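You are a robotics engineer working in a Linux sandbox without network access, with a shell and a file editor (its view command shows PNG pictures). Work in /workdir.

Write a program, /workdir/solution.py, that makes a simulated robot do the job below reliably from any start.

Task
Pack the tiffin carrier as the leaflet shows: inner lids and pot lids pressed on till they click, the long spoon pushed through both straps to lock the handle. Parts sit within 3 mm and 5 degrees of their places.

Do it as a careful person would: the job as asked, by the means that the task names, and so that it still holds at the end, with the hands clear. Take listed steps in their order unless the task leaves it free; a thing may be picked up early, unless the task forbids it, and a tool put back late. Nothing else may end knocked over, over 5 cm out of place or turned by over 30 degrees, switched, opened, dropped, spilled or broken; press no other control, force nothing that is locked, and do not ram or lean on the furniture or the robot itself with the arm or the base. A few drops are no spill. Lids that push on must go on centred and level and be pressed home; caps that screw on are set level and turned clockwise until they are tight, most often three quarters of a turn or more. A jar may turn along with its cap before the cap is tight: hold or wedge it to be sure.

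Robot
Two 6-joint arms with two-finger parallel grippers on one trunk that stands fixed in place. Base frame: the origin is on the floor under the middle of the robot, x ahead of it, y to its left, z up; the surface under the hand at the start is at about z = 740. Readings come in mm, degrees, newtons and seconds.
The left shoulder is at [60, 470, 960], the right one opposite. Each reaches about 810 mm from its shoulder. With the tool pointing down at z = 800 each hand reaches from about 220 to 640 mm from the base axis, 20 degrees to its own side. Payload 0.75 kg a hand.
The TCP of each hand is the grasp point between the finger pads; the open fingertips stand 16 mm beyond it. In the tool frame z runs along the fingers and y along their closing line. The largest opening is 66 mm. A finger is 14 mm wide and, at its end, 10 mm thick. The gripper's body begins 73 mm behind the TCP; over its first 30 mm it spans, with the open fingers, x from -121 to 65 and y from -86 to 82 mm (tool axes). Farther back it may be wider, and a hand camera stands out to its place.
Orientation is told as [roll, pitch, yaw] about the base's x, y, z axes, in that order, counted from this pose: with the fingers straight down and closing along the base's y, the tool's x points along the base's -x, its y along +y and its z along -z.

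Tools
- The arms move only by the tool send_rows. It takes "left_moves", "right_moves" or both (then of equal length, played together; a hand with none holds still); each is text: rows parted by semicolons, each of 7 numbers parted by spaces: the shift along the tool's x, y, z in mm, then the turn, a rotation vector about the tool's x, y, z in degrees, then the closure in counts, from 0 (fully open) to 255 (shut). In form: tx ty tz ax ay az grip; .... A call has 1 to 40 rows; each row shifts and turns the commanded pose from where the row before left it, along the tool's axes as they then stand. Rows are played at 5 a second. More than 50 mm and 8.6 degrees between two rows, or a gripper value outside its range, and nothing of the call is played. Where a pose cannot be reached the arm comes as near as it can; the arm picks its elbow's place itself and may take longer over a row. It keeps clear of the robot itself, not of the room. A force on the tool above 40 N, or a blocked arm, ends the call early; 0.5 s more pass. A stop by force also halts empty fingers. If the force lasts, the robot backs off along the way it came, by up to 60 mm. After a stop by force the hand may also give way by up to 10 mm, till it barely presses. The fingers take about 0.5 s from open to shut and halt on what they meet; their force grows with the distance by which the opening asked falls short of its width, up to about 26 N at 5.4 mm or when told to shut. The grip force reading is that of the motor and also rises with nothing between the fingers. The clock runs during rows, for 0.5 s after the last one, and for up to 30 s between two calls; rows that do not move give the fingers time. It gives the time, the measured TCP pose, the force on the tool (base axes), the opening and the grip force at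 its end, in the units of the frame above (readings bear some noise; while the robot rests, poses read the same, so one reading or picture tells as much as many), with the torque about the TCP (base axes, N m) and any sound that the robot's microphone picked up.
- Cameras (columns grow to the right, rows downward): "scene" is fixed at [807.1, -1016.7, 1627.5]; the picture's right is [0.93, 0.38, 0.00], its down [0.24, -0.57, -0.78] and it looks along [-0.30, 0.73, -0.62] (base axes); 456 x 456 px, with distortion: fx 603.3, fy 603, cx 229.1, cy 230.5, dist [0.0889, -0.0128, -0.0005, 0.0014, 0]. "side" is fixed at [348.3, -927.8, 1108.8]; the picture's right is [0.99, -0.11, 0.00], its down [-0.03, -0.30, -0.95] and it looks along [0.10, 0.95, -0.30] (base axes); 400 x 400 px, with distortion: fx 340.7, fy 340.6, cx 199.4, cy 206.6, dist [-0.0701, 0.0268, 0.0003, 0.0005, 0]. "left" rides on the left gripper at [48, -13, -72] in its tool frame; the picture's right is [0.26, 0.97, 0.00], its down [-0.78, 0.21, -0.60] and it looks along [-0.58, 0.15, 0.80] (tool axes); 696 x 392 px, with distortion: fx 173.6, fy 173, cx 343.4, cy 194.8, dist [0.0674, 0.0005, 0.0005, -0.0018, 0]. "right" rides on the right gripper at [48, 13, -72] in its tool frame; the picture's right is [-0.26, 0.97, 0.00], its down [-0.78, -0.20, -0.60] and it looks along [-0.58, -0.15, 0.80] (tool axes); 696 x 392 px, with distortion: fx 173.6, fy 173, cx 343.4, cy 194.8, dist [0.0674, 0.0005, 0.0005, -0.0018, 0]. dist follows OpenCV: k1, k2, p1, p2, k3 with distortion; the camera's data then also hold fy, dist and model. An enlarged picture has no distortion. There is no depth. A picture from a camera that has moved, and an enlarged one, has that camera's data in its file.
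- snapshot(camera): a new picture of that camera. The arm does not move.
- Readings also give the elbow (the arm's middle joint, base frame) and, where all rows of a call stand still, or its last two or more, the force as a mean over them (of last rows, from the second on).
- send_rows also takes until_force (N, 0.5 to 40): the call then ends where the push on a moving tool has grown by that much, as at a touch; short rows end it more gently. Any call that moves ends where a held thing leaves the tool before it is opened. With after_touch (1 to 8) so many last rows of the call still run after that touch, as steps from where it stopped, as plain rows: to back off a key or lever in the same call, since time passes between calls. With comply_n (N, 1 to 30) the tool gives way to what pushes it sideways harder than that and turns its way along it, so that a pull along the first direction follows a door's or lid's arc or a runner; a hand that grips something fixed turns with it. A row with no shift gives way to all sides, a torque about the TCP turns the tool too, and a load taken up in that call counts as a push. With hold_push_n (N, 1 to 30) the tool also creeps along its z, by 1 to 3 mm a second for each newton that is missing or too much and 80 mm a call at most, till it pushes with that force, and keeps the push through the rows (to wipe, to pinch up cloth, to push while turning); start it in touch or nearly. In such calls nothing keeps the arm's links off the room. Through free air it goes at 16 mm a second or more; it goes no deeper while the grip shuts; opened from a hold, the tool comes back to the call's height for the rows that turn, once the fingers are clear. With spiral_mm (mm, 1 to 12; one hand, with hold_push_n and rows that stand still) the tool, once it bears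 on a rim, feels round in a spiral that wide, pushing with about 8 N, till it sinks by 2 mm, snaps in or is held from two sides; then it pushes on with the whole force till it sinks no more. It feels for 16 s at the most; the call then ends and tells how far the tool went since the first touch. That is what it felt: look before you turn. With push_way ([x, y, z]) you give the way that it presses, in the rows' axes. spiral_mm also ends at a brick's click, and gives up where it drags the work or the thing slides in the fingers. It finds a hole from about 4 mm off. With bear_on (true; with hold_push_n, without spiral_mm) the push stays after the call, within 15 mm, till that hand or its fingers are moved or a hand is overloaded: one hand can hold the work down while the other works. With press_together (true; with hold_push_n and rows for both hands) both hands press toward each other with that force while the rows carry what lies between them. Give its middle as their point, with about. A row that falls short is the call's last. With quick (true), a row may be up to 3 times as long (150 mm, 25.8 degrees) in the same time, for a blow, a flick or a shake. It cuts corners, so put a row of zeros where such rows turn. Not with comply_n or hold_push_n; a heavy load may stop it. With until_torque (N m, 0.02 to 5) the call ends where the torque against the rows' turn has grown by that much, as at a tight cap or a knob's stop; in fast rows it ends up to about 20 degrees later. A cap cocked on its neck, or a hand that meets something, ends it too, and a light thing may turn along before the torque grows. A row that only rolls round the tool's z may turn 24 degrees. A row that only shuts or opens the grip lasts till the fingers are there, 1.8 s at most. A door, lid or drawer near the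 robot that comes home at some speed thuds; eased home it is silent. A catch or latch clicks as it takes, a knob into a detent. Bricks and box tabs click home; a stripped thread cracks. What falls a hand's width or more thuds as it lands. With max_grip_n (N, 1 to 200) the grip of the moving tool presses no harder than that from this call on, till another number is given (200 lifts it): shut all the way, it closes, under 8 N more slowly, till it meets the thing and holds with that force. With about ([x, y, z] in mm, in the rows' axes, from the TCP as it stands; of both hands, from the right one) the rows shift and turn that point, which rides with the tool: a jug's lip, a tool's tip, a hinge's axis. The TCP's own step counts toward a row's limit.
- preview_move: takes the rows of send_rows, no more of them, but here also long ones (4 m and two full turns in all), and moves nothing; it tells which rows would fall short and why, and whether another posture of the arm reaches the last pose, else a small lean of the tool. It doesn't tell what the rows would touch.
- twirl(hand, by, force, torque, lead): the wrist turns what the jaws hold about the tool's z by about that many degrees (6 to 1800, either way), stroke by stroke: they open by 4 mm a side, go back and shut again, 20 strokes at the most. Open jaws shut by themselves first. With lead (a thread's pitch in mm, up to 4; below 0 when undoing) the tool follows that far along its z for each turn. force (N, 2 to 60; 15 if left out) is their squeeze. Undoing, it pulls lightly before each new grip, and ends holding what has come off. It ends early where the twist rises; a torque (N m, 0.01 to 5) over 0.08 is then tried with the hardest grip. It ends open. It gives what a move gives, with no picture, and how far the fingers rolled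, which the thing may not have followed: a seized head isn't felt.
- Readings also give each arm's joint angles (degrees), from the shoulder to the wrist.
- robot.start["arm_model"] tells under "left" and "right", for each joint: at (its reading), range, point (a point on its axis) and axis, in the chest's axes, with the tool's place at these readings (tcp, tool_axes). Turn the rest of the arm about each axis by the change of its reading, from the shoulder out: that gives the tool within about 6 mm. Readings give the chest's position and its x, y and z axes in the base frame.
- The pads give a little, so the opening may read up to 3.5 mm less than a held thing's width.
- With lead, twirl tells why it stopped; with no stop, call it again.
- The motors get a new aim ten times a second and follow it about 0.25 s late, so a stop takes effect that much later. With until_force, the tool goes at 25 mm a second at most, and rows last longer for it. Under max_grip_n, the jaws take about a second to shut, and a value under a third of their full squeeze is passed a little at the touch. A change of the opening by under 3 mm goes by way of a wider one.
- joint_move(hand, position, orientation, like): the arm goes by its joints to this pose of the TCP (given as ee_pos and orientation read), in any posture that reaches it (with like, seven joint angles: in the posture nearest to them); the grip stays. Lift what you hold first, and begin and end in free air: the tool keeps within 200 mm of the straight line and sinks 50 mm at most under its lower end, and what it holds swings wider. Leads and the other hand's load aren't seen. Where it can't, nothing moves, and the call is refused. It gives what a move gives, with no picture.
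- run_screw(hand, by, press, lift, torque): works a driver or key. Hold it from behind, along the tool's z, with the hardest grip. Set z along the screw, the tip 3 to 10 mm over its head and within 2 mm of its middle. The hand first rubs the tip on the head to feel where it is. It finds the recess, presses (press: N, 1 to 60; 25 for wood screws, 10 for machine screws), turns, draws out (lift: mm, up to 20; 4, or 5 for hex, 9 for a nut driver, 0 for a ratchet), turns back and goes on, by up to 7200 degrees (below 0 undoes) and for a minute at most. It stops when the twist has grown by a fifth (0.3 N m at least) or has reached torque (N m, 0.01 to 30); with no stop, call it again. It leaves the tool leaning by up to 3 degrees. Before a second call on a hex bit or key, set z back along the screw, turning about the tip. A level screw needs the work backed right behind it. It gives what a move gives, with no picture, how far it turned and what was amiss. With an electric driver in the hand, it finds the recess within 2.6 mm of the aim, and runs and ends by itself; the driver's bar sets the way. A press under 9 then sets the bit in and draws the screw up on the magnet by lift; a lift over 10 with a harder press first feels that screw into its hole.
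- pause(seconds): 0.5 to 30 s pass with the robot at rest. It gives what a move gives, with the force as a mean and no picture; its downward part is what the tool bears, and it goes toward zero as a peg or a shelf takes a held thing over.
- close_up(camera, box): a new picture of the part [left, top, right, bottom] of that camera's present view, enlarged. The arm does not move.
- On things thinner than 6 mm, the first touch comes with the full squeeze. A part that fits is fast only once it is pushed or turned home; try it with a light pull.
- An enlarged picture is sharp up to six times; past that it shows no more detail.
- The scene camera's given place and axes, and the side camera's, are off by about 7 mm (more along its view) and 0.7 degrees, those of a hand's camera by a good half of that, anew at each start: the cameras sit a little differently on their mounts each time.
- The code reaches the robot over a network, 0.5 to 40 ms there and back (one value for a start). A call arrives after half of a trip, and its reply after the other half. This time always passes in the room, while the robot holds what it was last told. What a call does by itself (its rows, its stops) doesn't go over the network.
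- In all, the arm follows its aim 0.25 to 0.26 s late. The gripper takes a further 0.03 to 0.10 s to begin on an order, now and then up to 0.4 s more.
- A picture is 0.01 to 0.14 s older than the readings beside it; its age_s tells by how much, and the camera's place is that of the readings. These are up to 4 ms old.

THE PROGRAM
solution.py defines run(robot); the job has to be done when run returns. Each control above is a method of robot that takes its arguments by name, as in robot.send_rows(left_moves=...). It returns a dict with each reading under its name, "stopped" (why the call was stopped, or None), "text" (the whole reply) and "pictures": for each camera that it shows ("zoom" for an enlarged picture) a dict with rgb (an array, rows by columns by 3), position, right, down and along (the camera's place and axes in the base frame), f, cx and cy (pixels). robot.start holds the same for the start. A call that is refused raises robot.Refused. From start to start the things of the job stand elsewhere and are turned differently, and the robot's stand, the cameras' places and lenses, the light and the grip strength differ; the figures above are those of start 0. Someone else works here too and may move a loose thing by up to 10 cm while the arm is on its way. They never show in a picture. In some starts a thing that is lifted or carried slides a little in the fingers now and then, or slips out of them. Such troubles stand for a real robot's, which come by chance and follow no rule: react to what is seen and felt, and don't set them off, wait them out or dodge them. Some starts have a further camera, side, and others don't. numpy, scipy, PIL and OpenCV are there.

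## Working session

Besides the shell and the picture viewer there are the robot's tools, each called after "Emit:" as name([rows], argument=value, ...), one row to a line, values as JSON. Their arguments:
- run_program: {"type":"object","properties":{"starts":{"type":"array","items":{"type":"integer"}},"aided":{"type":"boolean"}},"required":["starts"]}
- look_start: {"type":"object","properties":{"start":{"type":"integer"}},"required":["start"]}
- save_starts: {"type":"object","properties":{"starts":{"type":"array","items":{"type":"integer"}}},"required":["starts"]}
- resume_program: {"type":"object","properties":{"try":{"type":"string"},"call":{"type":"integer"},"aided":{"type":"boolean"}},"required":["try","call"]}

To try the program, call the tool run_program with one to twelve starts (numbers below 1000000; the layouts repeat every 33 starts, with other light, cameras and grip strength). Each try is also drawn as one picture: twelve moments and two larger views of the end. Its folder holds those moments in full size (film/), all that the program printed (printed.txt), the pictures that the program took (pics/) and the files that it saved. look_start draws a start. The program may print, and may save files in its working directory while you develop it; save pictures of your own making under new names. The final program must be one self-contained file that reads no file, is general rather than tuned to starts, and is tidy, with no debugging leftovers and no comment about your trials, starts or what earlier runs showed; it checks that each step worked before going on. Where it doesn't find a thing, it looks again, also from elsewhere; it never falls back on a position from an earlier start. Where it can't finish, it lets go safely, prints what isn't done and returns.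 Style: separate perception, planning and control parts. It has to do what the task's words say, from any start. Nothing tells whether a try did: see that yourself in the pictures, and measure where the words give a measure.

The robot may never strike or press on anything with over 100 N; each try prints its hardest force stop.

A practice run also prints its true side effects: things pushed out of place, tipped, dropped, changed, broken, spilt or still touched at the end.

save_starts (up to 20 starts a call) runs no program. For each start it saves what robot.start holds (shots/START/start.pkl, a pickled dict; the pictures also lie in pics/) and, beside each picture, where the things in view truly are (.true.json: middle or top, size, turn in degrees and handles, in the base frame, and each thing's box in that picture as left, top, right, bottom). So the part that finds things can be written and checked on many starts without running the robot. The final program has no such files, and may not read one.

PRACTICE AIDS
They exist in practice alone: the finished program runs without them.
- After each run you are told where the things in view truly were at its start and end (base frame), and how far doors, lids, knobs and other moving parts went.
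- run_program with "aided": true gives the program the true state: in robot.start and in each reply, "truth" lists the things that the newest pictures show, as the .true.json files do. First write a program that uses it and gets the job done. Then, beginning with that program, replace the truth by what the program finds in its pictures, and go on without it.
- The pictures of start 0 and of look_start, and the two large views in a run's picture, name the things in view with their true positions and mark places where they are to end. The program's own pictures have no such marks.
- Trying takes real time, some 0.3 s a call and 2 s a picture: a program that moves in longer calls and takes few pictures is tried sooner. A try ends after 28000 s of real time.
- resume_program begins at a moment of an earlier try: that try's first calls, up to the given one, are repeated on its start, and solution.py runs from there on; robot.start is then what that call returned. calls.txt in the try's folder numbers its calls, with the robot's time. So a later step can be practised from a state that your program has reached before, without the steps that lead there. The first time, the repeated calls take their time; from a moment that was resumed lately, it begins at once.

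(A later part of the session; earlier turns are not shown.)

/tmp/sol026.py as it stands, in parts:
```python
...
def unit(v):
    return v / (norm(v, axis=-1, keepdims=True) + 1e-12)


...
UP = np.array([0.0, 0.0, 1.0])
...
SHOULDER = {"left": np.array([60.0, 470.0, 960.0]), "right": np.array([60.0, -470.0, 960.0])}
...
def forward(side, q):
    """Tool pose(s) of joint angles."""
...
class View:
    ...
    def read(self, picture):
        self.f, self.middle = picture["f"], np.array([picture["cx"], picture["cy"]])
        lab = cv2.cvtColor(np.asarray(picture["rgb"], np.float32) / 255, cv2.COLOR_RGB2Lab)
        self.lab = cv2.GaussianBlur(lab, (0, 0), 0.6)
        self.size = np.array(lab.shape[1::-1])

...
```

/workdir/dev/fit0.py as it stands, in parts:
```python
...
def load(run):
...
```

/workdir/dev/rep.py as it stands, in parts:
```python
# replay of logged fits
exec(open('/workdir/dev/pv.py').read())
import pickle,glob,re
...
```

```bash
cd /workdir; export OMP_NUM_THREADS=1; cp /tmp/sol026.py solution.py; cat > /tmp/t6.py <<'E'
exec(open('/workdir/dev/pv.py').read())
import pickle,glob
np.set_printoptions(precision=2)
A={}
for f in sorted(glob.glob('/workdir/runs/027_start*/rec.pkl')):
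    rec=pickle.load(open(f,'rb'))
    for side in ('left','right'):
        R=[r for r in rec if r['side']==side]; out={}; pl=[]
        for a,r in zip(R[:-1],R[1:]):
            d=(forward(side,r['joints'])-forward(side,r['aimed']))[:3,3]; rad_=unit((forward(side,r['aimed'])[:3,3]-SHOULDER[side])*[1,1,0])
            v=[d@rad_,d@np.cross(UP,rad_),d[2]]; A.setdefault(r['tag'],[]).append(v); out.setdefault(r['tag'],[]).append(v)
            if r['tag'] in('rise14','rise14r'):
                g=[x for x in R[:R.index(r) if 0 else [id(y) for y in R].index(id(r))] if x['tag']=='glide'][-1]
                pl.append(deg((r['command']-r['joints'])-(g['command']-g['joints']))/2*np.sign(r['lead']-g['lead']))
        print(f[23:30],side,'play',np.median(pl,0),'rise6',np.mean(out['rise6'],0).round(1),'rise14',np.mean(out['rise14'],0).round(1),'rise64',np.mean(out['rise64'],0).round(1))
for k,v in A.items(): print(k,len(v),np.mean(v,0),np.std(v,0))
rec=pickle.load(open('/workdir/runs/027_start19/rec.pkl','rb'))
for r in rec[:26]: print(r['tag'].ljust(8),deg(r['aimed']-r['begun']),deg(r['command']-r['joints']),deg(r['aimed']-r['joints']),(forward('left',r['joints'])-forward('left',r['aimed']))[:3,3].round(1))
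E
python3 /tmp/t6.py
```

```text
19/rec. left play [0.03 0.8  0.45 0.08 0.24 0.22] rise6 [ 0.  -0.6 -1.7] rise14 [-0.2  0.3  0. ] rise64 [-0.3  0.4 -0.9]
19/rec. right play [0.12 0.81 0.41 0.17 0.1  0.15] rise6 [ 0.4  0.8 -1.4] rise14 [ 0.  -0.1  0.1] rise64 [ 0.  -0.3 -0.4]
2/rec.p left play [0.05 0.78 0.35 0.18 0.14 0.06] rise6 [ 1.3  0.2 -0.9] rise14 [0.1 0.5 1. ] rise64 [-0.1  1.3 -0.6]
2/rec.p right play [0.04 0.8  0.29 0.15 0.05 0.17] rise6 [-0.4  0.6 -1.2] rise14 [ 0.7  0.2 -0. ] rise64 [ 0.6 -0.2 -0.4]
23/rec. left play [0.05 0.77 0.4  0.11 0.11 0.07] rise6 [ 0.3 -0.6 -1.8] rise14 [ 0.5 -0.1  0.3] rise64 [ 0.3  1.4 -0.3]
23/rec. right play [0.08 0.82 0.28 0.07 0.12 0.11] rise6 [ 0.8  0.4 -1.6] rise14 [ 0.2 -0.3  0.7] rise64 [ 0.2 -1.5 -1.7]
28/rec. left play [0.09 0.77 0.47 0.1  0.19 0.06] rise6 [ 0.1  0.7 -1.2] rise14 [-0.2  0.8 -0.2] rise64 [-0.4  1.  -1.3]
28/rec. right play [0.06 0.79 0.38 0.11 0.24 0.08] rise6 [ 0.4 -0.1 -2. ] rise14 [0.3 0.5 1.1] rise64 [ 0.1 -0.5 -0.6]
30/rec. left play [0.09 0.77 0.41 0.09 0.19 0.11] rise6 [-0.2 -0.6 -1.4] rise14 [ 0.2  0.1 -0.1] rise64 [-0.5  1.3 -0.6]
30/rec. right play [0.15 0.82 0.31 0.   0.18 0.13] rise6 [ 0.5  0.5 -1.6] rise14 [0.7 0.8 0.8] rise64 [-0.2 -0.4 -1.1]
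31/rec. left play [0.09 0.74 0.48 0.19 0.18 0.15] rise6 [-0.  -0.4 -1.4] rise14 [-0.3  1.1 -0.8] rise64 [-0.3  0.7 -1.4]
31/rec. right play [0.1  0.83 0.19 0.13 0.13 0.09] rise6 [-0.1  0.1 -2.3] rise14 [ 0.4 -0.1  0.8] rise64 [-0.7 -0.7 -1.1]
down 108 [ 0.13 -0.2   1.38] [0.78 1.26 1.48]
glide 432 [-0.06 -0.05 -0.47] [0.55 0.67 0.86]
rise6 36 [ 0.26  0.1  -1.55] [0.64 0.71 1.38]
rise14 36 [0.21 0.31 0.3 ] [0.55 0.67 1.23]
rise64 72 [-0.1   0.22 -0.87] [0.74 1.18 1.51]
relax 36 [-0.05  0.07 -0.26] [0.51 0.44 0.45]
rise6r 36 [-0.01 -0.03 -1.55] [0.66 0.65 1.09]
rise14r 36 [ 0.16 -0.07  0.22] [0.6  0.64 0.83]
rise64r 36 [-0.22  0.29  0.32] [0.66 1.03 0.86]
far 24 [-0.15 -0.04  0.96] [0.98 1.49 2.04]
far      [-26.89  55.81 -45.2   45.49 -21.62 -76.78] [-0.35  0.31 -0.79  0.77  0.29 -0.47] [ 0.57 -0.16  0.18  0.06  0.38  0.31] [ 0.3 -6.   0.2]
down     [ 0.57  1.52  6.96  0.1  -8.07  0.24] [ 0.01  0.05  0.7   0.66 -0.75 -0.22] [ 0.18 -0.29  0.62 -0.1  -0.63  0.03] [ 0.2 -1.5  0.4]
glide    [ 0.18 -0.04  1.2  -0.1  -1.46  0.03] [ 0.1  -0.36  0.41  0.47 -0.53 -0.12] [ 0.09 -0.03 -0.28 -0.04  0.21  0.11] [-0.8 -0.5 -1.8]
glide    [ 0.09  0.12  0.06 -0.04 -0.28  0.1 ] [ 0.14  0.33  0.02  0.55 -0.   -0.14] [ 0.04  0.11 -0.47  0.1   0.66 -0.02] [-0.2 -0.6 -1. ]
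glide    [ 0.04  0.27 -0.14  0.1   0.17 -0.03] [-0.07  0.24 -0.36  0.81 -0.14 -0.46] [-0.21 -0.1   0.14  0.1  -0.14 -0.26] [ 0.6  1.7 -0.2]
glide    [-0.21  0.12  0.57  0.11 -0.79 -0.27] [-0.16  0.17  0.65  0.65 -0.65 -0.35] [ 0.09 -0.11  0.19 -0.16 -0.19  0.18] [ 0.1 -0.4 -0. ]
rise6    [ 0.09 -0.43 -0.45 -0.17  0.78  0.19] [ 0.06 -1.4  -0.57  0.63  0.12 -0.1 ] [ 0.07 -0.25 -0.31  0.17  0.37  0.06] [-0.7 -1.  -3.9]
rise14   [ 0.07 -0.66 -1.22  0.17  1.68  0.07] [-0.07 -1.5  -0.41  0.98 -0.04 -0.36] [-0.16 -0.1   0.16  0.2  -0.16 -0.26] [ 0.4  0.9 -0.1]
rise64   [-0.16 -1.82 -6.73  0.16  8.46 -0.18] [-0.28 -1.14 -1.02  0.5   0.4   0.05] [-0.07  0.36 -0.52 -0.48  0.35  0.53] [-0.4  2.4  0.6]
down     [-0.07  2.03  6.26 -0.44 -8.1   0.45] [-0.12  0.25  0.47  0.43 -0.49 -0.05] [ 0.16  0.2   0.58 -0.06 -0.49 -0.1 ] [ 0.6 -1.6  5.1]
glide    [ 0.16  0.45  1.16 -0.06 -1.31 -0.1 ] [ 0.11  0.1   0.61  0.53 -0.58 -0.2 ] [ 0.06 -0.14  0.14  0.1  -0.09  0.  ] [ 0.  -0.9 -0.6]
glide    [ 0.06  0.01  0.48  0.1  -0.58 -0.  ] [ 0.08 -0.08  0.61  0.83 -0.59 -0.2 ] [-0.03 -0.19  0.01  0.1  -0.01  0.  ] [-0.1  0.1 -1.8]
glide    [-0.03 -0.03  0.34  0.1  -0.5  -0.  ] [-0.02 -0.48  0.53  0.58 -0.35 -0.07] [-0.02 -0.07 -0.08 -0.24  0.24  0.13] [ 0.6  0.8 -0.8]
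glide    [-0.02  0.15  0.35 -0.24 -0.41  0.12] [-0.08  0.19  0.44  0.46 -0.14  0.19] [-0.02  0.09 -0.14  0.03  0.35  0.14] [ 0.5 -0.   0.5]
relax    [0. 0. 0. 0. 0. 0.] [-0.05 -0.59 -0.01  0.59 -0.06 -0.07] [ 0.   -0.01 -0.08 -0.    0.09  0.  ] [-0.1  0.  -0.5]
rise6r   [-0.02 -0.24 -0.87  0.02  1.42  0.16] [-0.08 -1.25 -0.68  0.89  0.23 -0.38] [-0.01  0.03 -0.31  0.27  0.18 -0.45] [-1.  -0.4 -1.4]
rise14r  [-0.01 -0.38 -1.22  0.26  1.5  -0.43] [-0.08 -1.52 -0.34  0.96  0.03 -0.34] [ 0.01 -0.25  0.35  0.08 -0.2   0.06] [ 0.7 -0.5 -0.4]
rise64r  [ 0.01 -1.97 -6.55  0.03  8.42  0.14] [-0.02 -1.   -1.24  0.64  0.52 -0.05] [ 0.05  0.52 -0.69 -0.32  0.37  0.1 ] [-1.5  1.   1. ]
down     [ 0.05  2.19  6.08 -0.28 -8.08  0.02] [ 0.01  0.12  0.67  0.42 -0.51 -0.  ] [-0.01  0.03  1.   -0.12 -0.63  0.05] [ 2.4 -0.2  5.9]
glide    [-0.01  0.27  1.58 -0.12 -1.46  0.05] [ 0.01  0.17  0.47  0.37 -0.27  0.13] [ 0.01  0.05 -0.2  -0.06  0.24  0.14] [-0.1  0.1 -0.4]
glide    [ 0.01  0.21  0.14 -0.05 -0.25  0.13] [-0.01  0.12  0.4   0.45 -0.08  0.15] [-0.03 -0.05 -0.18  0.09  0.34  0.01] [ 0.2 -0.  -1.2]
glide    [-0.03  0.11  0.15  0.09 -0.15  0.01] [-0.05  0.28  0.26  0.59 -0.06 -0.01] [ 0.    0.13 -0.25 -0.04  0.22 -0.16] [-0.4  0.2 -0. ]
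glide    [ 0.    0.35  0.18 -0.03 -0.43 -0.17] [-0.05  0.23  0.47  0.63 -0.3  -0.46] [ 0.   -0.05  0.06  0.1  -0.11 -0.24] [-0.2 -0.2 -0.2]
rise64   [ 0.   -2.5  -8.39  0.04 10.8  -0.14] [-0.05 -1.17 -0.89  0.72  0.29 -0.12] [-0.01 -0.03 -0.46  0.07  0.19  0.34] [-1.1  0.2 -3. ]
far      [ -2.73 -12.58  16.21   0.19  10.09  -2.39] [-0.24 -0.79  0.    0.53  0.42 -0.15] [-0.04  0.38 -0.01 -0.06  0.13  0.17] [0.3 0.4 2.9]
down     [-0.04  2.57  6.48 -0.03 -8.55  0.08] [-0.31  0.56  0.13  0.74  0.08 -0.32] [-0.07  0.03  0.12  0.23  0.06 -0.27] [ 0.7 -0.5  0.9]
```

```bash
cd /workdir; export OMP_NUM_THREADS=1; grep -E "does not show" runs/026_start*/log.txt | cut -c1-170; cat dev/show.py; python3 dev/show.py 026_start11 873
```

```text
runs/026_start11/log.txt:[873 1230]    MISHAP the spoon does not show on the carrier W2 W5 667/71 FAIL395/60 =FAIL395/60
runs/026_start11/log.txt:[1007 1467]    MISHAP the spoon does not show on the carrier 2886/66 484/69 W1 W3 671/67 FAIL235/47 =FAIL235/47
runs/026_start12/log.txt:[657 947]    MISHAP the handle does not show on the carrier W1 W1 100/99 FAIL672/55 =FAIL672/55
runs/026_start19/log.txt:[933 1352]    MISHAP the handle does not show on the carrier W4 W2 96/94 FAIL728/50 =FAIL728/50
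runs/026_start2/log.txt:[716 918]    MISHAP the spoon does not show on the carrier W2 W6 586/79 FAIL370/56 =FAIL370/56
runs/026_start23/log.txt:[657 914]    MISHAP the carrier lid does not show on the carrier FAIL276/59 W11 W7 FAIL73/49 FAIL266/53 =FAIL266/53
runs/026_start27/log.txt:[700 1066]    MISHAP the handle does not show on the carrier W1 WFAIL5 69/92 FAIL514/52 =FAIL514/52
# show.py run n[:k:view] ... : replay the k-th follow at call n and draw that view; 'n' alone draws the all-round fit at call n
exec(open('/workdir/dev/rep.py').read())
r=Run(sys.argv[1]); ims=[]
for a in sys.argv[2:]:
    if ':' not in a:
        e=[e for m,e in r.round if m==int(a)][0]; views=r.views(e['views']); t=table_of(e); th=t.things[e['thing']]
        s=all_round(t,views[:2],views[2:],th,e['spread'],e['pivot'],e['step']); print(a,th.name,s.seen,'%.2f'%s.agreement,(inv(t.frame.pose)@th.pose)[:3,3]); ims+=drawn(views,t,lambda x:x.packed or x is th)[1:]; continue
    n,k,vi=(list(map(int,a.split(':')))+[-1])[:3]; e=[e for m,e in r.follow if m==n][k]
    views,parts,others=r.case(e); t=follow(views,parts,e['start'],e['spread'],others,e['pivot']); m=shown(views,t,others)
    print(a,[k for k,_ in e['parts']],t.seen,'%.2f'%t.agreement,t.error[:3],deg(t.error[3:]),'doubt',t.doubt[:3],deg(t.doubt[3:])); ims.append(draw(views[vi],m))
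sheet(ims,3 if ":" not in a else 2,scale=.8 if ":" not in a else 1)
873 spoon 398 0.59 [ 20.8  -0.1 236.4]
```

View /tmp/m.png

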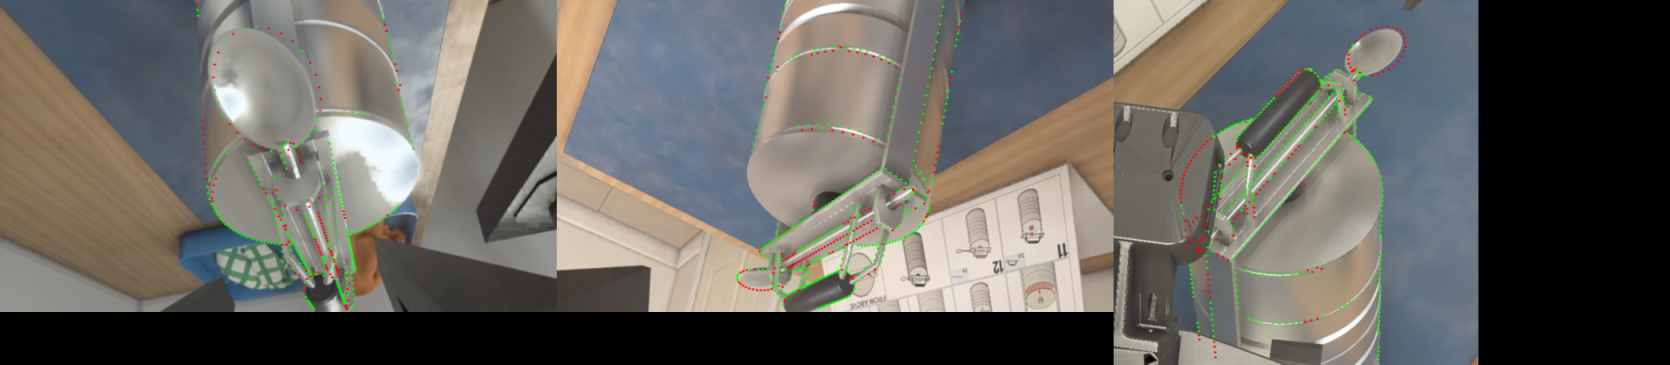

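```bash
cd /workdir; export OMP_NUM_THREADS=1; python3 dev/show.py 026_start19 933; cp /tmp/m.png /tmp/a.png; python3 dev/show.py 026_start23 657; cp /tmp/m.png /tmp/b.png; python3 dev/show.py 026_start27 700; python3 -c "
import cv2,numpy as np
I=[cv2.imread(f) for f in ('/tmp/a.png','/tmp/b.png','/tmp/m.png')]; cv2.imwrite('/tmp/m.png',np.vstack(I)[:,:1480])"
```

```text
933 handle 723 0.52 [ -0.6   0.6 228. ]
657 carrier lid 266 0.54 [ -0.7  -1.7 198.8]
700 handle 514 0.53 [  2.4   0.6 228. ]
```

View /tmp/m.png

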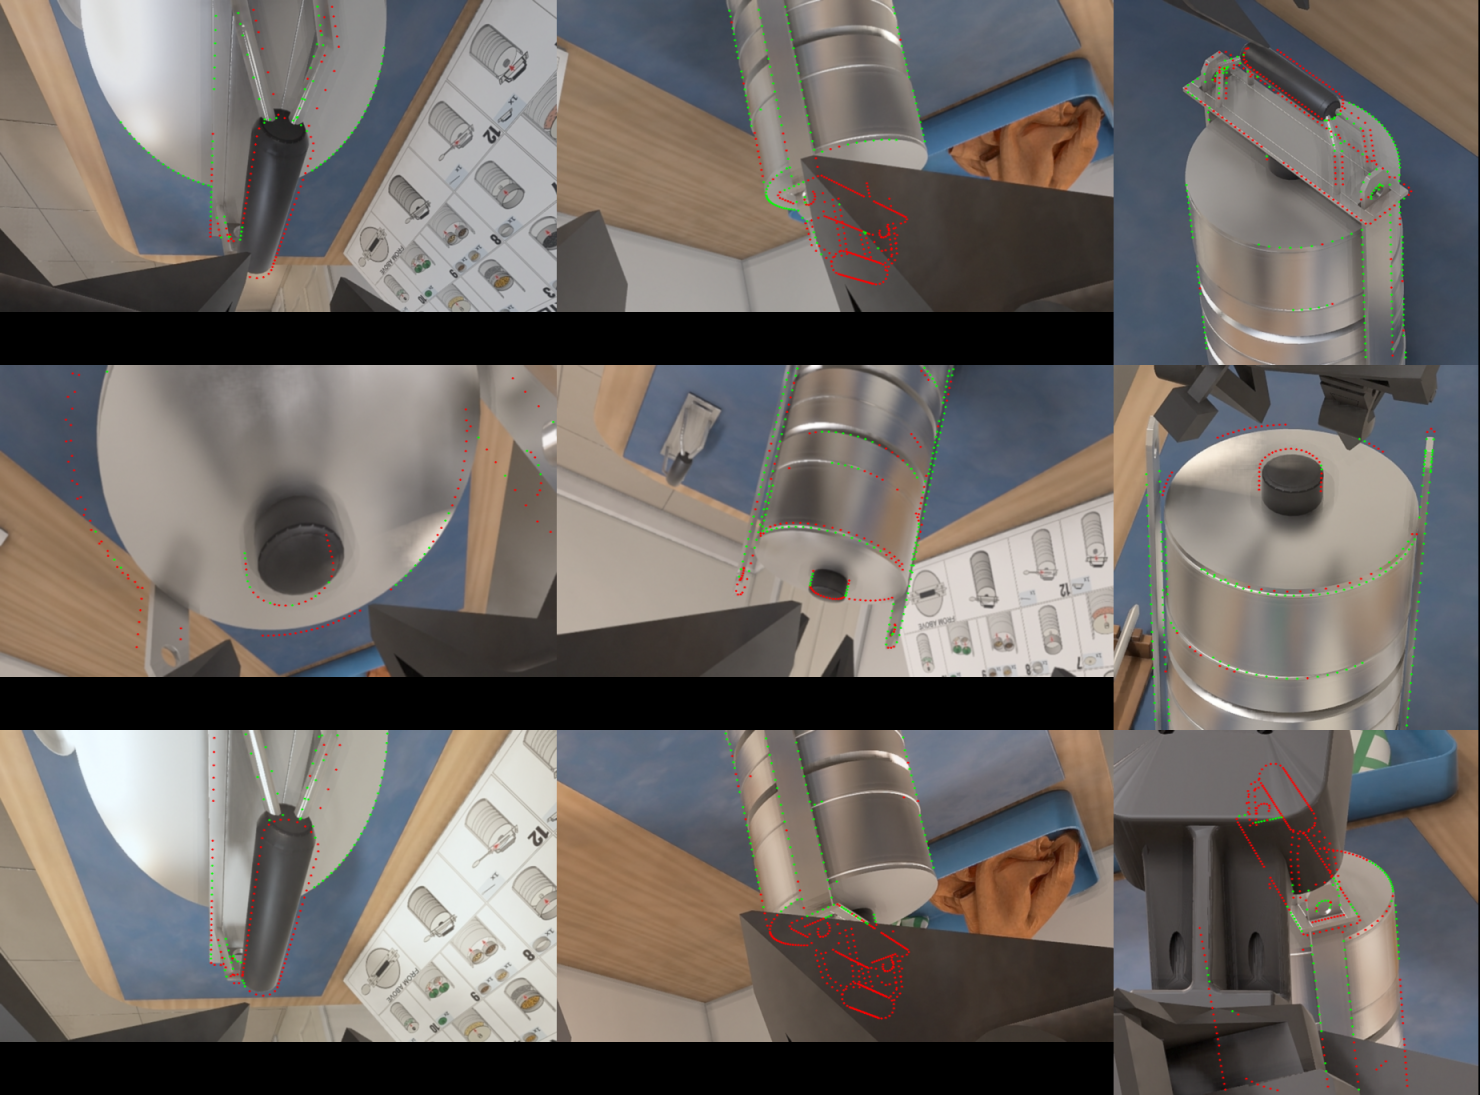

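```bash
cd /workdir; cut -c1-235 runs/026_start23/log.txt | awk '/== pick pot lid/{f=1} /== pick handle/{if(f)exit} f' | grep -v -E "route|lifted|glide" | sed -E 's/stack [-0-9, ]+\|//; s/ hand\([^)]*\)\([^)]*\) lean [^ ]*//' | cut -c1-160 | head -64
```

```text
[449 634] == pick pot lid right rating 15 tilt 15 heading 80>109 
[462 681]    grasp: seen-survey (-0.2 1.6 0.1) tool err (-1.1 -0.0 0.9) width 12.5 66/100 131/100
[468 688]    align (3.9 -120.7 44.2) ERR(-0.1 -0.7 0.2) fr (428.5 -3.4 752.0) 0.4 179.1 299/68 76/100 22/81
[471 691]    align (-0.4 -34.2 44.6) ERR(0.6 -0.2 -0.4) fr (428.3 -4.1 752.6) 0.5 178.4 301/82 76/100 FAIL0/0
[478 697]    align* (-1.1 1.4 9.9) ERR(-1.1 2.4 -0.1) fr (427.2 -3.4 752.0) 0.2 177.7 W3 W3 277/88 137/86 =138/86 76/69
[482 705]    !! None snap
[482 705]      bear 5 (-0.2 -0.7 -0.3) F (-1.1 -1.7 7.7)
[483 706]      bear 2 (0.8 0.8 5.1) F (-2.0 -1.4 -2.0)
[485 706]    align (1.6 -11.5 5.5) ERR(1.4 1.3 0.5) fr (426.5 -3.0 751.9) 0.3 178.9 242/89 76/100
[488 708]    align (2.0 -11.0 17.5) ERR(0.7 0.7 0.5) fr (426.3 -3.1 752.0) 0.3 179.2 276/92 76/100
[492 713]      bear 2 (-0.1 0.4 0.5) F (1.0 0.5 8.1)
[498 717]    inspect False  (0.1 6.2 -0.0) 0.2 TRUE(0.2 4.1 0.0) tilt 0 frame (421.0 1.0) -176.0 W5 W12 350/81 129/97 =130/97
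[498 717] == pick cashew pot's lid right rating 15 tilt 30 heading 119>118 again
[507 732]    inspect False  (0.0 6.8 0.1) 0.2 TRUE(0.3 3.0 0.0) tilt 0 frame (421.0 1.0) -176.0 FAIL304/55 W6 W5 314/85 113/98 =113/98
[513 741]    grasp: seen-survey (-0.2 0.1 -0.2) tool err (-1.1 1.7 1.2) width 12.2 
[519 743]    align* (-0.4 -0.2 20.9) ERR(0.6 -4.2 1.9) fr (422.4 6.6 752.3) 0.1 180.0 W11 W4 286/95 103/96 =101/97
[523 750]      bear 2 (0.0 0.0 1.4) F (2.2 0.5 10.8)
[529 754]    inspect True  (0.4 3.5 0.1) 0.1 TRUE(0.3 -1.2 0.0) tilt 0 frame (420.0 1.0) -175.0 W8 W6 312/86 113/92 =114/97
[529 754] == pick pot lid right rating 27 tilt 30 heading 70>60 
[542 774]    grasp: seen-survey (0.1 1.8 -0.1) tool err (-1.4 -0.5 -0.6) width 12.7 66/100 132/100
[548 782]    align (2.0 -115.6 42.9) ERR(-1.0 5.4 -1.1) fr (424.9 2.5 753.6) 0.6 178.2 190/64 72/100 FAIL0/0
[551 784]    align (2.0 -40.7 47.2) ERR(1.0 -0.7 0.2) fr (421.8 8.9 751.9) 0.2 -179.6 215/71 72/100 88/93
[558 790]    align* (0.6 2.4 14.7) ERR(0.6 0.4 0.7) fr (422.3 8.0 752.0) 0.1 178.9 W10 W5 147/95 151/94 =151/93 98/87
[562 797]    !! None snap
[562 797]      bear 5 (0.6 -2.5 0.1) F (1.9 1.8 9.9)
[563 798]      bear 2 (0.7 -2.3 2.0) F (-1.2 -0.7 -2.3)
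[565 798]    align (-2.1 -2.2 2.2) ERR(0.6 -4.0 0.2) fr (422.4 8.5 752.2) 0.0 178.8 112/96 56/98
[568 800]    align (-1.9 -2.7 17.3) ERR(0.8 -4.5 0.3) fr (422.2 8.4 751.9) 0.0 178.9 161/95 72/100
[572 805]      bear 2 (1.3 1.3 0.5) F (0.6 1.0 10.4)
[577 810]      bear 2 (0.2 -0.1 0.9) F (-1.1 -1.3 4.9)
[583 814]    inspect False  (1.1 4.8 0.2) 0.1 TRUE(1.7 -0.4 0.0) tilt 0 frame (420.0 1.0) -175.0 W8 W5 182/89 154/96 =137/98
[583 814] == pick spice pot's lid right rating 23 tilt 22 heading 51>29 again
[592 829]    inspect True  (1.2 3.8 0.2) 0.3 TRUE(1.7 -0.9 0.0) tilt 0 frame (420.0 1.0) -175.0 228/64 W3 W5 157/98 136/98 =138/99
[592 829] == pick carrier lid left rating 29 tilt 30 heading -64>-78 
[606 853]    grasp: seen-survey (1.1 0.3 1.5) tool err (1.5 -0.8 1.8) width 26.6 159/96 302/93
[612 862]    align (-1.1 132.6 31.5) ERR(-1.1 -3.5 0.5) fr (426.5 6.0 752.1) 0.1 178.9 98/82 172/88
[615 864]    align (0.1 35.7 31.3) ERR(-0.9 -3.4 1.3) fr (426.5 6.0 752.1) 0.1 178.9 FAIL12/66 154/89
[622 869]    align* (-5.0 0.5 14.7) ERR(-4.2 -3.5 3.7) fr (429.8 6.3 750.3) 0.1 178.4 WFAIL4 W8 48/77 FAIL262/59 =FAIL262/59
[626 875]      bear 2 (-1.2 -2.5 2.5) F (-1.3 0.0 11.6)
[631 880]      lag 26 (-46.2 29.5 67.9 -20.1 56.9 34.1) (1.6 0.9 1.2 0.8 0.0 0.2)
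[631 880]      bear 2 (-1.4 -1.8 2.8) F (-2.6 -2.1 13.8)
[636 886]      lag 28 (-46.1 29.7 67.2 -19.7 58.0 33.5) (2.1 0.6 1.2 0.9 -0.2 -0.0)
[636 886]      bear 2 (-1.0 -0.2 2.8) F (-4.7 -0.6 11.6)
[641 891]      bear 2 (-0.4 0.2 3.0) F (-6.6 1.5 5.8)
[647 893]    inspect False  (-0.9 -0.9 -1.5) 1.2 TRUE(-2.1 -1.8 0.0) tilt 0 frame (421.0 1.0) -175.0 W6 W8 166/72 360/60 =225/91
[647 893] == pick carrier lid right rating 31 tilt 30 heading 75>72 again
[657 914]    MISHAP the carrier lid does not show on the carrier FAIL276/59 W11 W7 FAIL73/49 FAIL266/53 =FAIL266/53
[767 1159] survey missing ['frame'] board (463.6 21.4) l(-0.1 0.1 0.2 0.8 -1.1 4.1)(-3.0 3.9 4.2) r(0.2 -0.2 -0.2 -0.5 -0.9 -0.8)(-4.2 -6.0 2.8)
[767 1159]     rasam tier(429.8 0.2 857.6) dal tier(430.4 1.6 808.7) rice tier(427.0 7.6 759.7) empty tier(431.5 1.9 906.7) rasam tier's inner lid(427.9 10.1 88
[767 1159] == pick carrier lid left rating 30 tilt 40 heading -66>-67 again
[775 1197]    inspect False  (-2.0 -1.9 -1.3) 1.2 TRUE(-2.2 -1.8 0.0) tilt 0 frame (421.0 1.0) -175.0 FAIL3442/54 FAIL307/53 W10 W4 147/79 217/67 =225/93
[781 1206]    grasp: seen-survey (1.5 0.1 1.4) tool err (-0.2 -0.8 0.5) width 27.0 
[787 1208]    align* (-1.1 -4.4 16.7) ERR(-0.1 -1.8 0.7) fr (427.0 5.1 752.5) 0.1 -174.8 W7 W4 70/88 388/72 =391/79
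[791 1215]      bear 2 (-0.3 0.5 0.9) F (-1.6 0.0 4.4)
[797 1217]    inspect False  (-1.3 -2.6 1.0) 0.4 TRUE(-1.3 -2.9 0.0) tilt 0 frame (421.0 1.0) -175.0 W4 W5 64/95 446/83 =438/87
[797 1217] == pick carrier lid left rating 30 tilt 22 heading -63>-66 again
[806 1234]    inspect True  (-1.1 -3.1 -0.0) 1.0 TRUE(-1.2 -2.9 0.0) tilt 0 frame (421.0 1.0) -175.0 262/80 W6 W6 136/91 226/71 =256/96
```

```bash
cd /workdir; cat dev/ed.py | head -20; cat dev/ev.py; cat dev/sp.py; cat dev/routes.py; sed -n 1,40p src/a_geometry.py
```

```text
def sub(f,a,b,n=1):
    f={'a':'a_geometry','b':'b_things','c':'c_perception','d':'d_finding','e':'e_planning','f':'f_control','g':'g_job'}.get(f,f)
    f='/workdir/src/%s.py'%f if '/' not in f else '/workdir/'+f
    s=open(f).read(); assert a in s,(f,a); open(f,'w').write(s.replace(a,b,n))
def between(f,a,b,new):
    """replace from the start of a up to (not including) b"""
    f={'a':'a_geometry','b':'b_things','c':'c_perception','d':'d_finding','e':'e_planning','f':'f_control','g':'g_job'}.get(f,f)
    f='/workdir/src/%s.py'%f if '/' not in f else '/workdir/'+f
    s=open(f).read(); i=s.index(a); j=s.index(b,i+1) if b else len(s); open(f,'w').write(s[:i]+new+s[j:])
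# ev.py runs... : replay the all-round fits and compare with the truth
exec(open('/workdir/dev/rep.py').read())
import warnings; warnings.simplefilter('ignore')
STEP={s.name:s for s in leaflet()}
def true_rel(tr,th):
    c=[t for t in tr if NAME.get(t['name'],t['name']) in (th.name,th.kind)]; f=[t for t in tr if t['name']=='carrier frame']
    if not c or not f: return None
    t=min(c,key=lambda t:norm(np.array(t['centre'])-th.place)); return np.array(t['centre'])-[*f[0]['centre'][:2],750],f[0]['yaw'],t['yaw']
def err(t,th,tr):
    x=true_rel(tr,th)
    if x is None: return np.full(4,np.nan)
    F=t.frame.pose; mid=apply(th.pose,[0,0,-1.5 if th.kind=='spoon' else th.shape.height/2]); e=apply(inv(F),mid)-upright(F)[:3,:3].T@x[0]
    return np.r_[e,deg(wrap(2*(yaw_of(th.pose)-yaw_of(F)-rad(x[2]-x[1])))/2) if th.shape.turns else deg(wrap(2*(yaw_of(F)-rad(x[1])))/2)]
def replay(r,n,e,use=(0,1)):
    views=r.views(e['views']); t=table_of(e); th=t.things[e['thing']]; tr=sum((v.truth or [] for v in views),[]); t0=time.time()
    row=dict(run=r.name,n=n,step=e['step'],what='look' if th.packed else 'hover',logged=err(table_of(e,'after'),table_of(e,'after').things[e['thing']],tr))
    s=all_round(t,views[:2],[views[2+k] for k in use],th,e['spread'],e['pivot'],e['step']); row.update(new=err(t,th,tr),ag=s.agreement,time=time.time()-t0,tiers=[err(t,x,tr) for x in t.things if x.packed and x.kind=='tier']); return row
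def table(rows):
  for what in('hover','look'):
    for st in STEP:
        R=[x for x in rows if x['what']==what and x['step']==st]
        if R:
            T=[x['tiers'][-1][:2] for x in R if x['tiers']] or [[0,0]]
            print(what,st[:12].ljust(12),len(R),*['%s %s max %s'%(k[:3],np.nanmean([x[k] for x in R],0),np.nanmax(np.abs([x[k] for x in R]),0)) for k in('logged','new')],'top',np.nanmean(T,0),np.nanmax(np.abs(T),0),'%.1fs'%np.mean([x['time'] for x in R]))
if __name__=='__main__':
  from multiprocessing import Pool
  def job(name): r=Run(name); return [replay(r,n,e) for n,e in r.round]
  rows=sum(Pool(2).map(job,sys.argv[1:]),[]); pickle.dump(rows,open('/tmp/ev.pkl','wb')); table(rows)
# sp.py runs: replay the spoon's tracking from the lift on
exec(open('/workdir/dev/ev.py').read().split("if __name__")[0])
def tip_err(t,th,tr):
    s=[x for x in tr if 'spoon' in x['name'] and 'rest' not in x['name']]; f=[x for x in tr if x['name']=='carrier frame']
    if not s or not f: return None
    s,f=s[0],f[0]; F=t.frame.pose; R=upright(F)[:3,:3]
    return apply(inv(F),apply(th.pose,[0,0,-1.5]))-turn('z',-rad(f['yaw']))[:3,:3]@(np.array(s['centre'])-[*f['centre'][:2],750]),deg(wrap(2*(yaw_of(th.pose)-yaw_of(F)-rad(s['yaw']-f['yaw'])))/2)
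def go(name):
    r=Run(name); out=[name]
    fo=[(n,e) for n,e in r.follow if e['step']=='spoon' and e['parts'][0][0]=='spoon' and e['spread'][3]==4]
    n0,e=fo[0]; inside=inv(r.views(e['views'])[-1].tool())@e['out']
    for n,e in r.round:
        t=table_of(e); th=t.things[e['thing']]
        if n<n0 or th.packed: continue
        views=r.views(e['views']); tr=sum((v.truth or [] for v in views),[]); hand=views[1].tool()
        old=table_of(e,'after'); th.pose=hand@inside; p0=th.pose
        s=all_round(t,views[:2],views[2:],th,[1.5,1.5,1.5,1.5,1.5,1.5] if n==[m for m,_ in r.round if m>n0][0] else [MM,MM,MM,DEG,DEG,DEG],inv(inside)[:3,3])
        tip=[SPOON_TIP,0,0]
        out.append(f"{n} new {tip_err(t,th,tr)[0]} {tip_err(t,th,tr)[1]:.1f} TIPERR {tip_err(t,th,tr)[0][1]-1.745*tip_err(t,th,tr)[1]:.1f} tip moved {inv(p0)[:3,:3]@(apply(th.pose,tip)-apply(p0,tip))} tip {apply(inv(t.frame.pose),apply(th.pose,tip))-[0,0,236]} {s.seen} {s.agreement:.2f}")
        inside=inv(hand)@th.pose
    return '\n'.join(out)
MM,DEG=eval(sys.argv[1])
from multiprocessing import Pool
print('\n'.join(Pool(2).map(go,sys.argv[2:])))
exec(open('/workdir/dev/maps.py').read().split("if __name__")[0])
n=int(sys.argv[1]); things,B=layout(n); fr=called(things,'frame'); fr.packed=True; ims=[]
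if fr.pose[:3,0]@(SHOULDER['right']-fr.place)<0: fr.pose=fr.pose@turn('z',np.pi)
for st in leaflet():
    th=thing_for(st,things); t=transfer_for(st,th,things,B,[]); p=t.plan; im,P=plot(things,B,n)
    if t.spot is None:
        t0=time.time(); inside=inv(p.pick)@th.pose; room=Room([x for x in things if x is not th],B)
        out=Router(room,p.side,shift(z=LIFT-4)@p.pick,shift(*p.place_way[0])@p.place,p.grasp.width,(th.shape,inside)).route(); pts=(out@inside)[:,:3,3]
        for q,z in zip(P(pts),pts[:,2]-750): cv2.circle(im,tuple(map(int,q)),2,(0,160,0) if z<45 else (0,160,255) if z<90 else (0,0,255),-1)
        keys=paced([shift(z=LIFT-4)@p.pick,*out],24); z=(keys@inside)[:,2,3]-750
        print(st.name,p.side,'%.0f'%p.rating,'rows',len(keys),'high',(z>70).sum(),'%.1fs'%(time.time()-t0)); ims.append(im)
    th.pose=fr.pose@st.seat; th.packed=True
sheet(ims,4)
"""Pack the tiffin carrier in the order that its leaflet shows.

The file has five parts: geometry, the models of the things, perception (poses from the hand
cameras), planning (grasps and clear paths), and control (the arms and the job itself).
Lengths are in mm and angles in radians unless a name says degrees; poses are 4 x 4 matrices.
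"""
import itertools
from contextlib import suppress
from dataclasses import dataclass, field, replace
from functools import lru_cache

import cv2
import numpy as np
from numpy import degrees as deg, radians as rad
from numpy.linalg import inv, norm
from scipy import fft
from scipy.spatial import ConvexHull, cKDTree
from scipy.spatial.transform import Rotation


# ======================================================================================
# Geometry and arm kinematics
# ======================================================================================

def pose(rotation=np.eye(3), place=(0, 0, 0)):
    T = np.eye(4)
    T[:3, :3], T[:3, 3] = rotation, place
    return T


def shift(x=0.0, y=0.0, z=0.0):
    return pose(place=(x, y, z))


def turn(axis, angle):
    """Turn(s) about the axis 'x', 'y' or 'z'; the angle may be an array."""
    i, j = {"x": (1, 2), "y": (2, 0), "z": (0, 1)}[axis]
    T = np.tile(np.eye(4), np.shape(angle) + (1, 1))
    T[..., i, i] = T[..., j, j] = np.cos(angle)
    T[..., j, i] = np.sin(angle)
```

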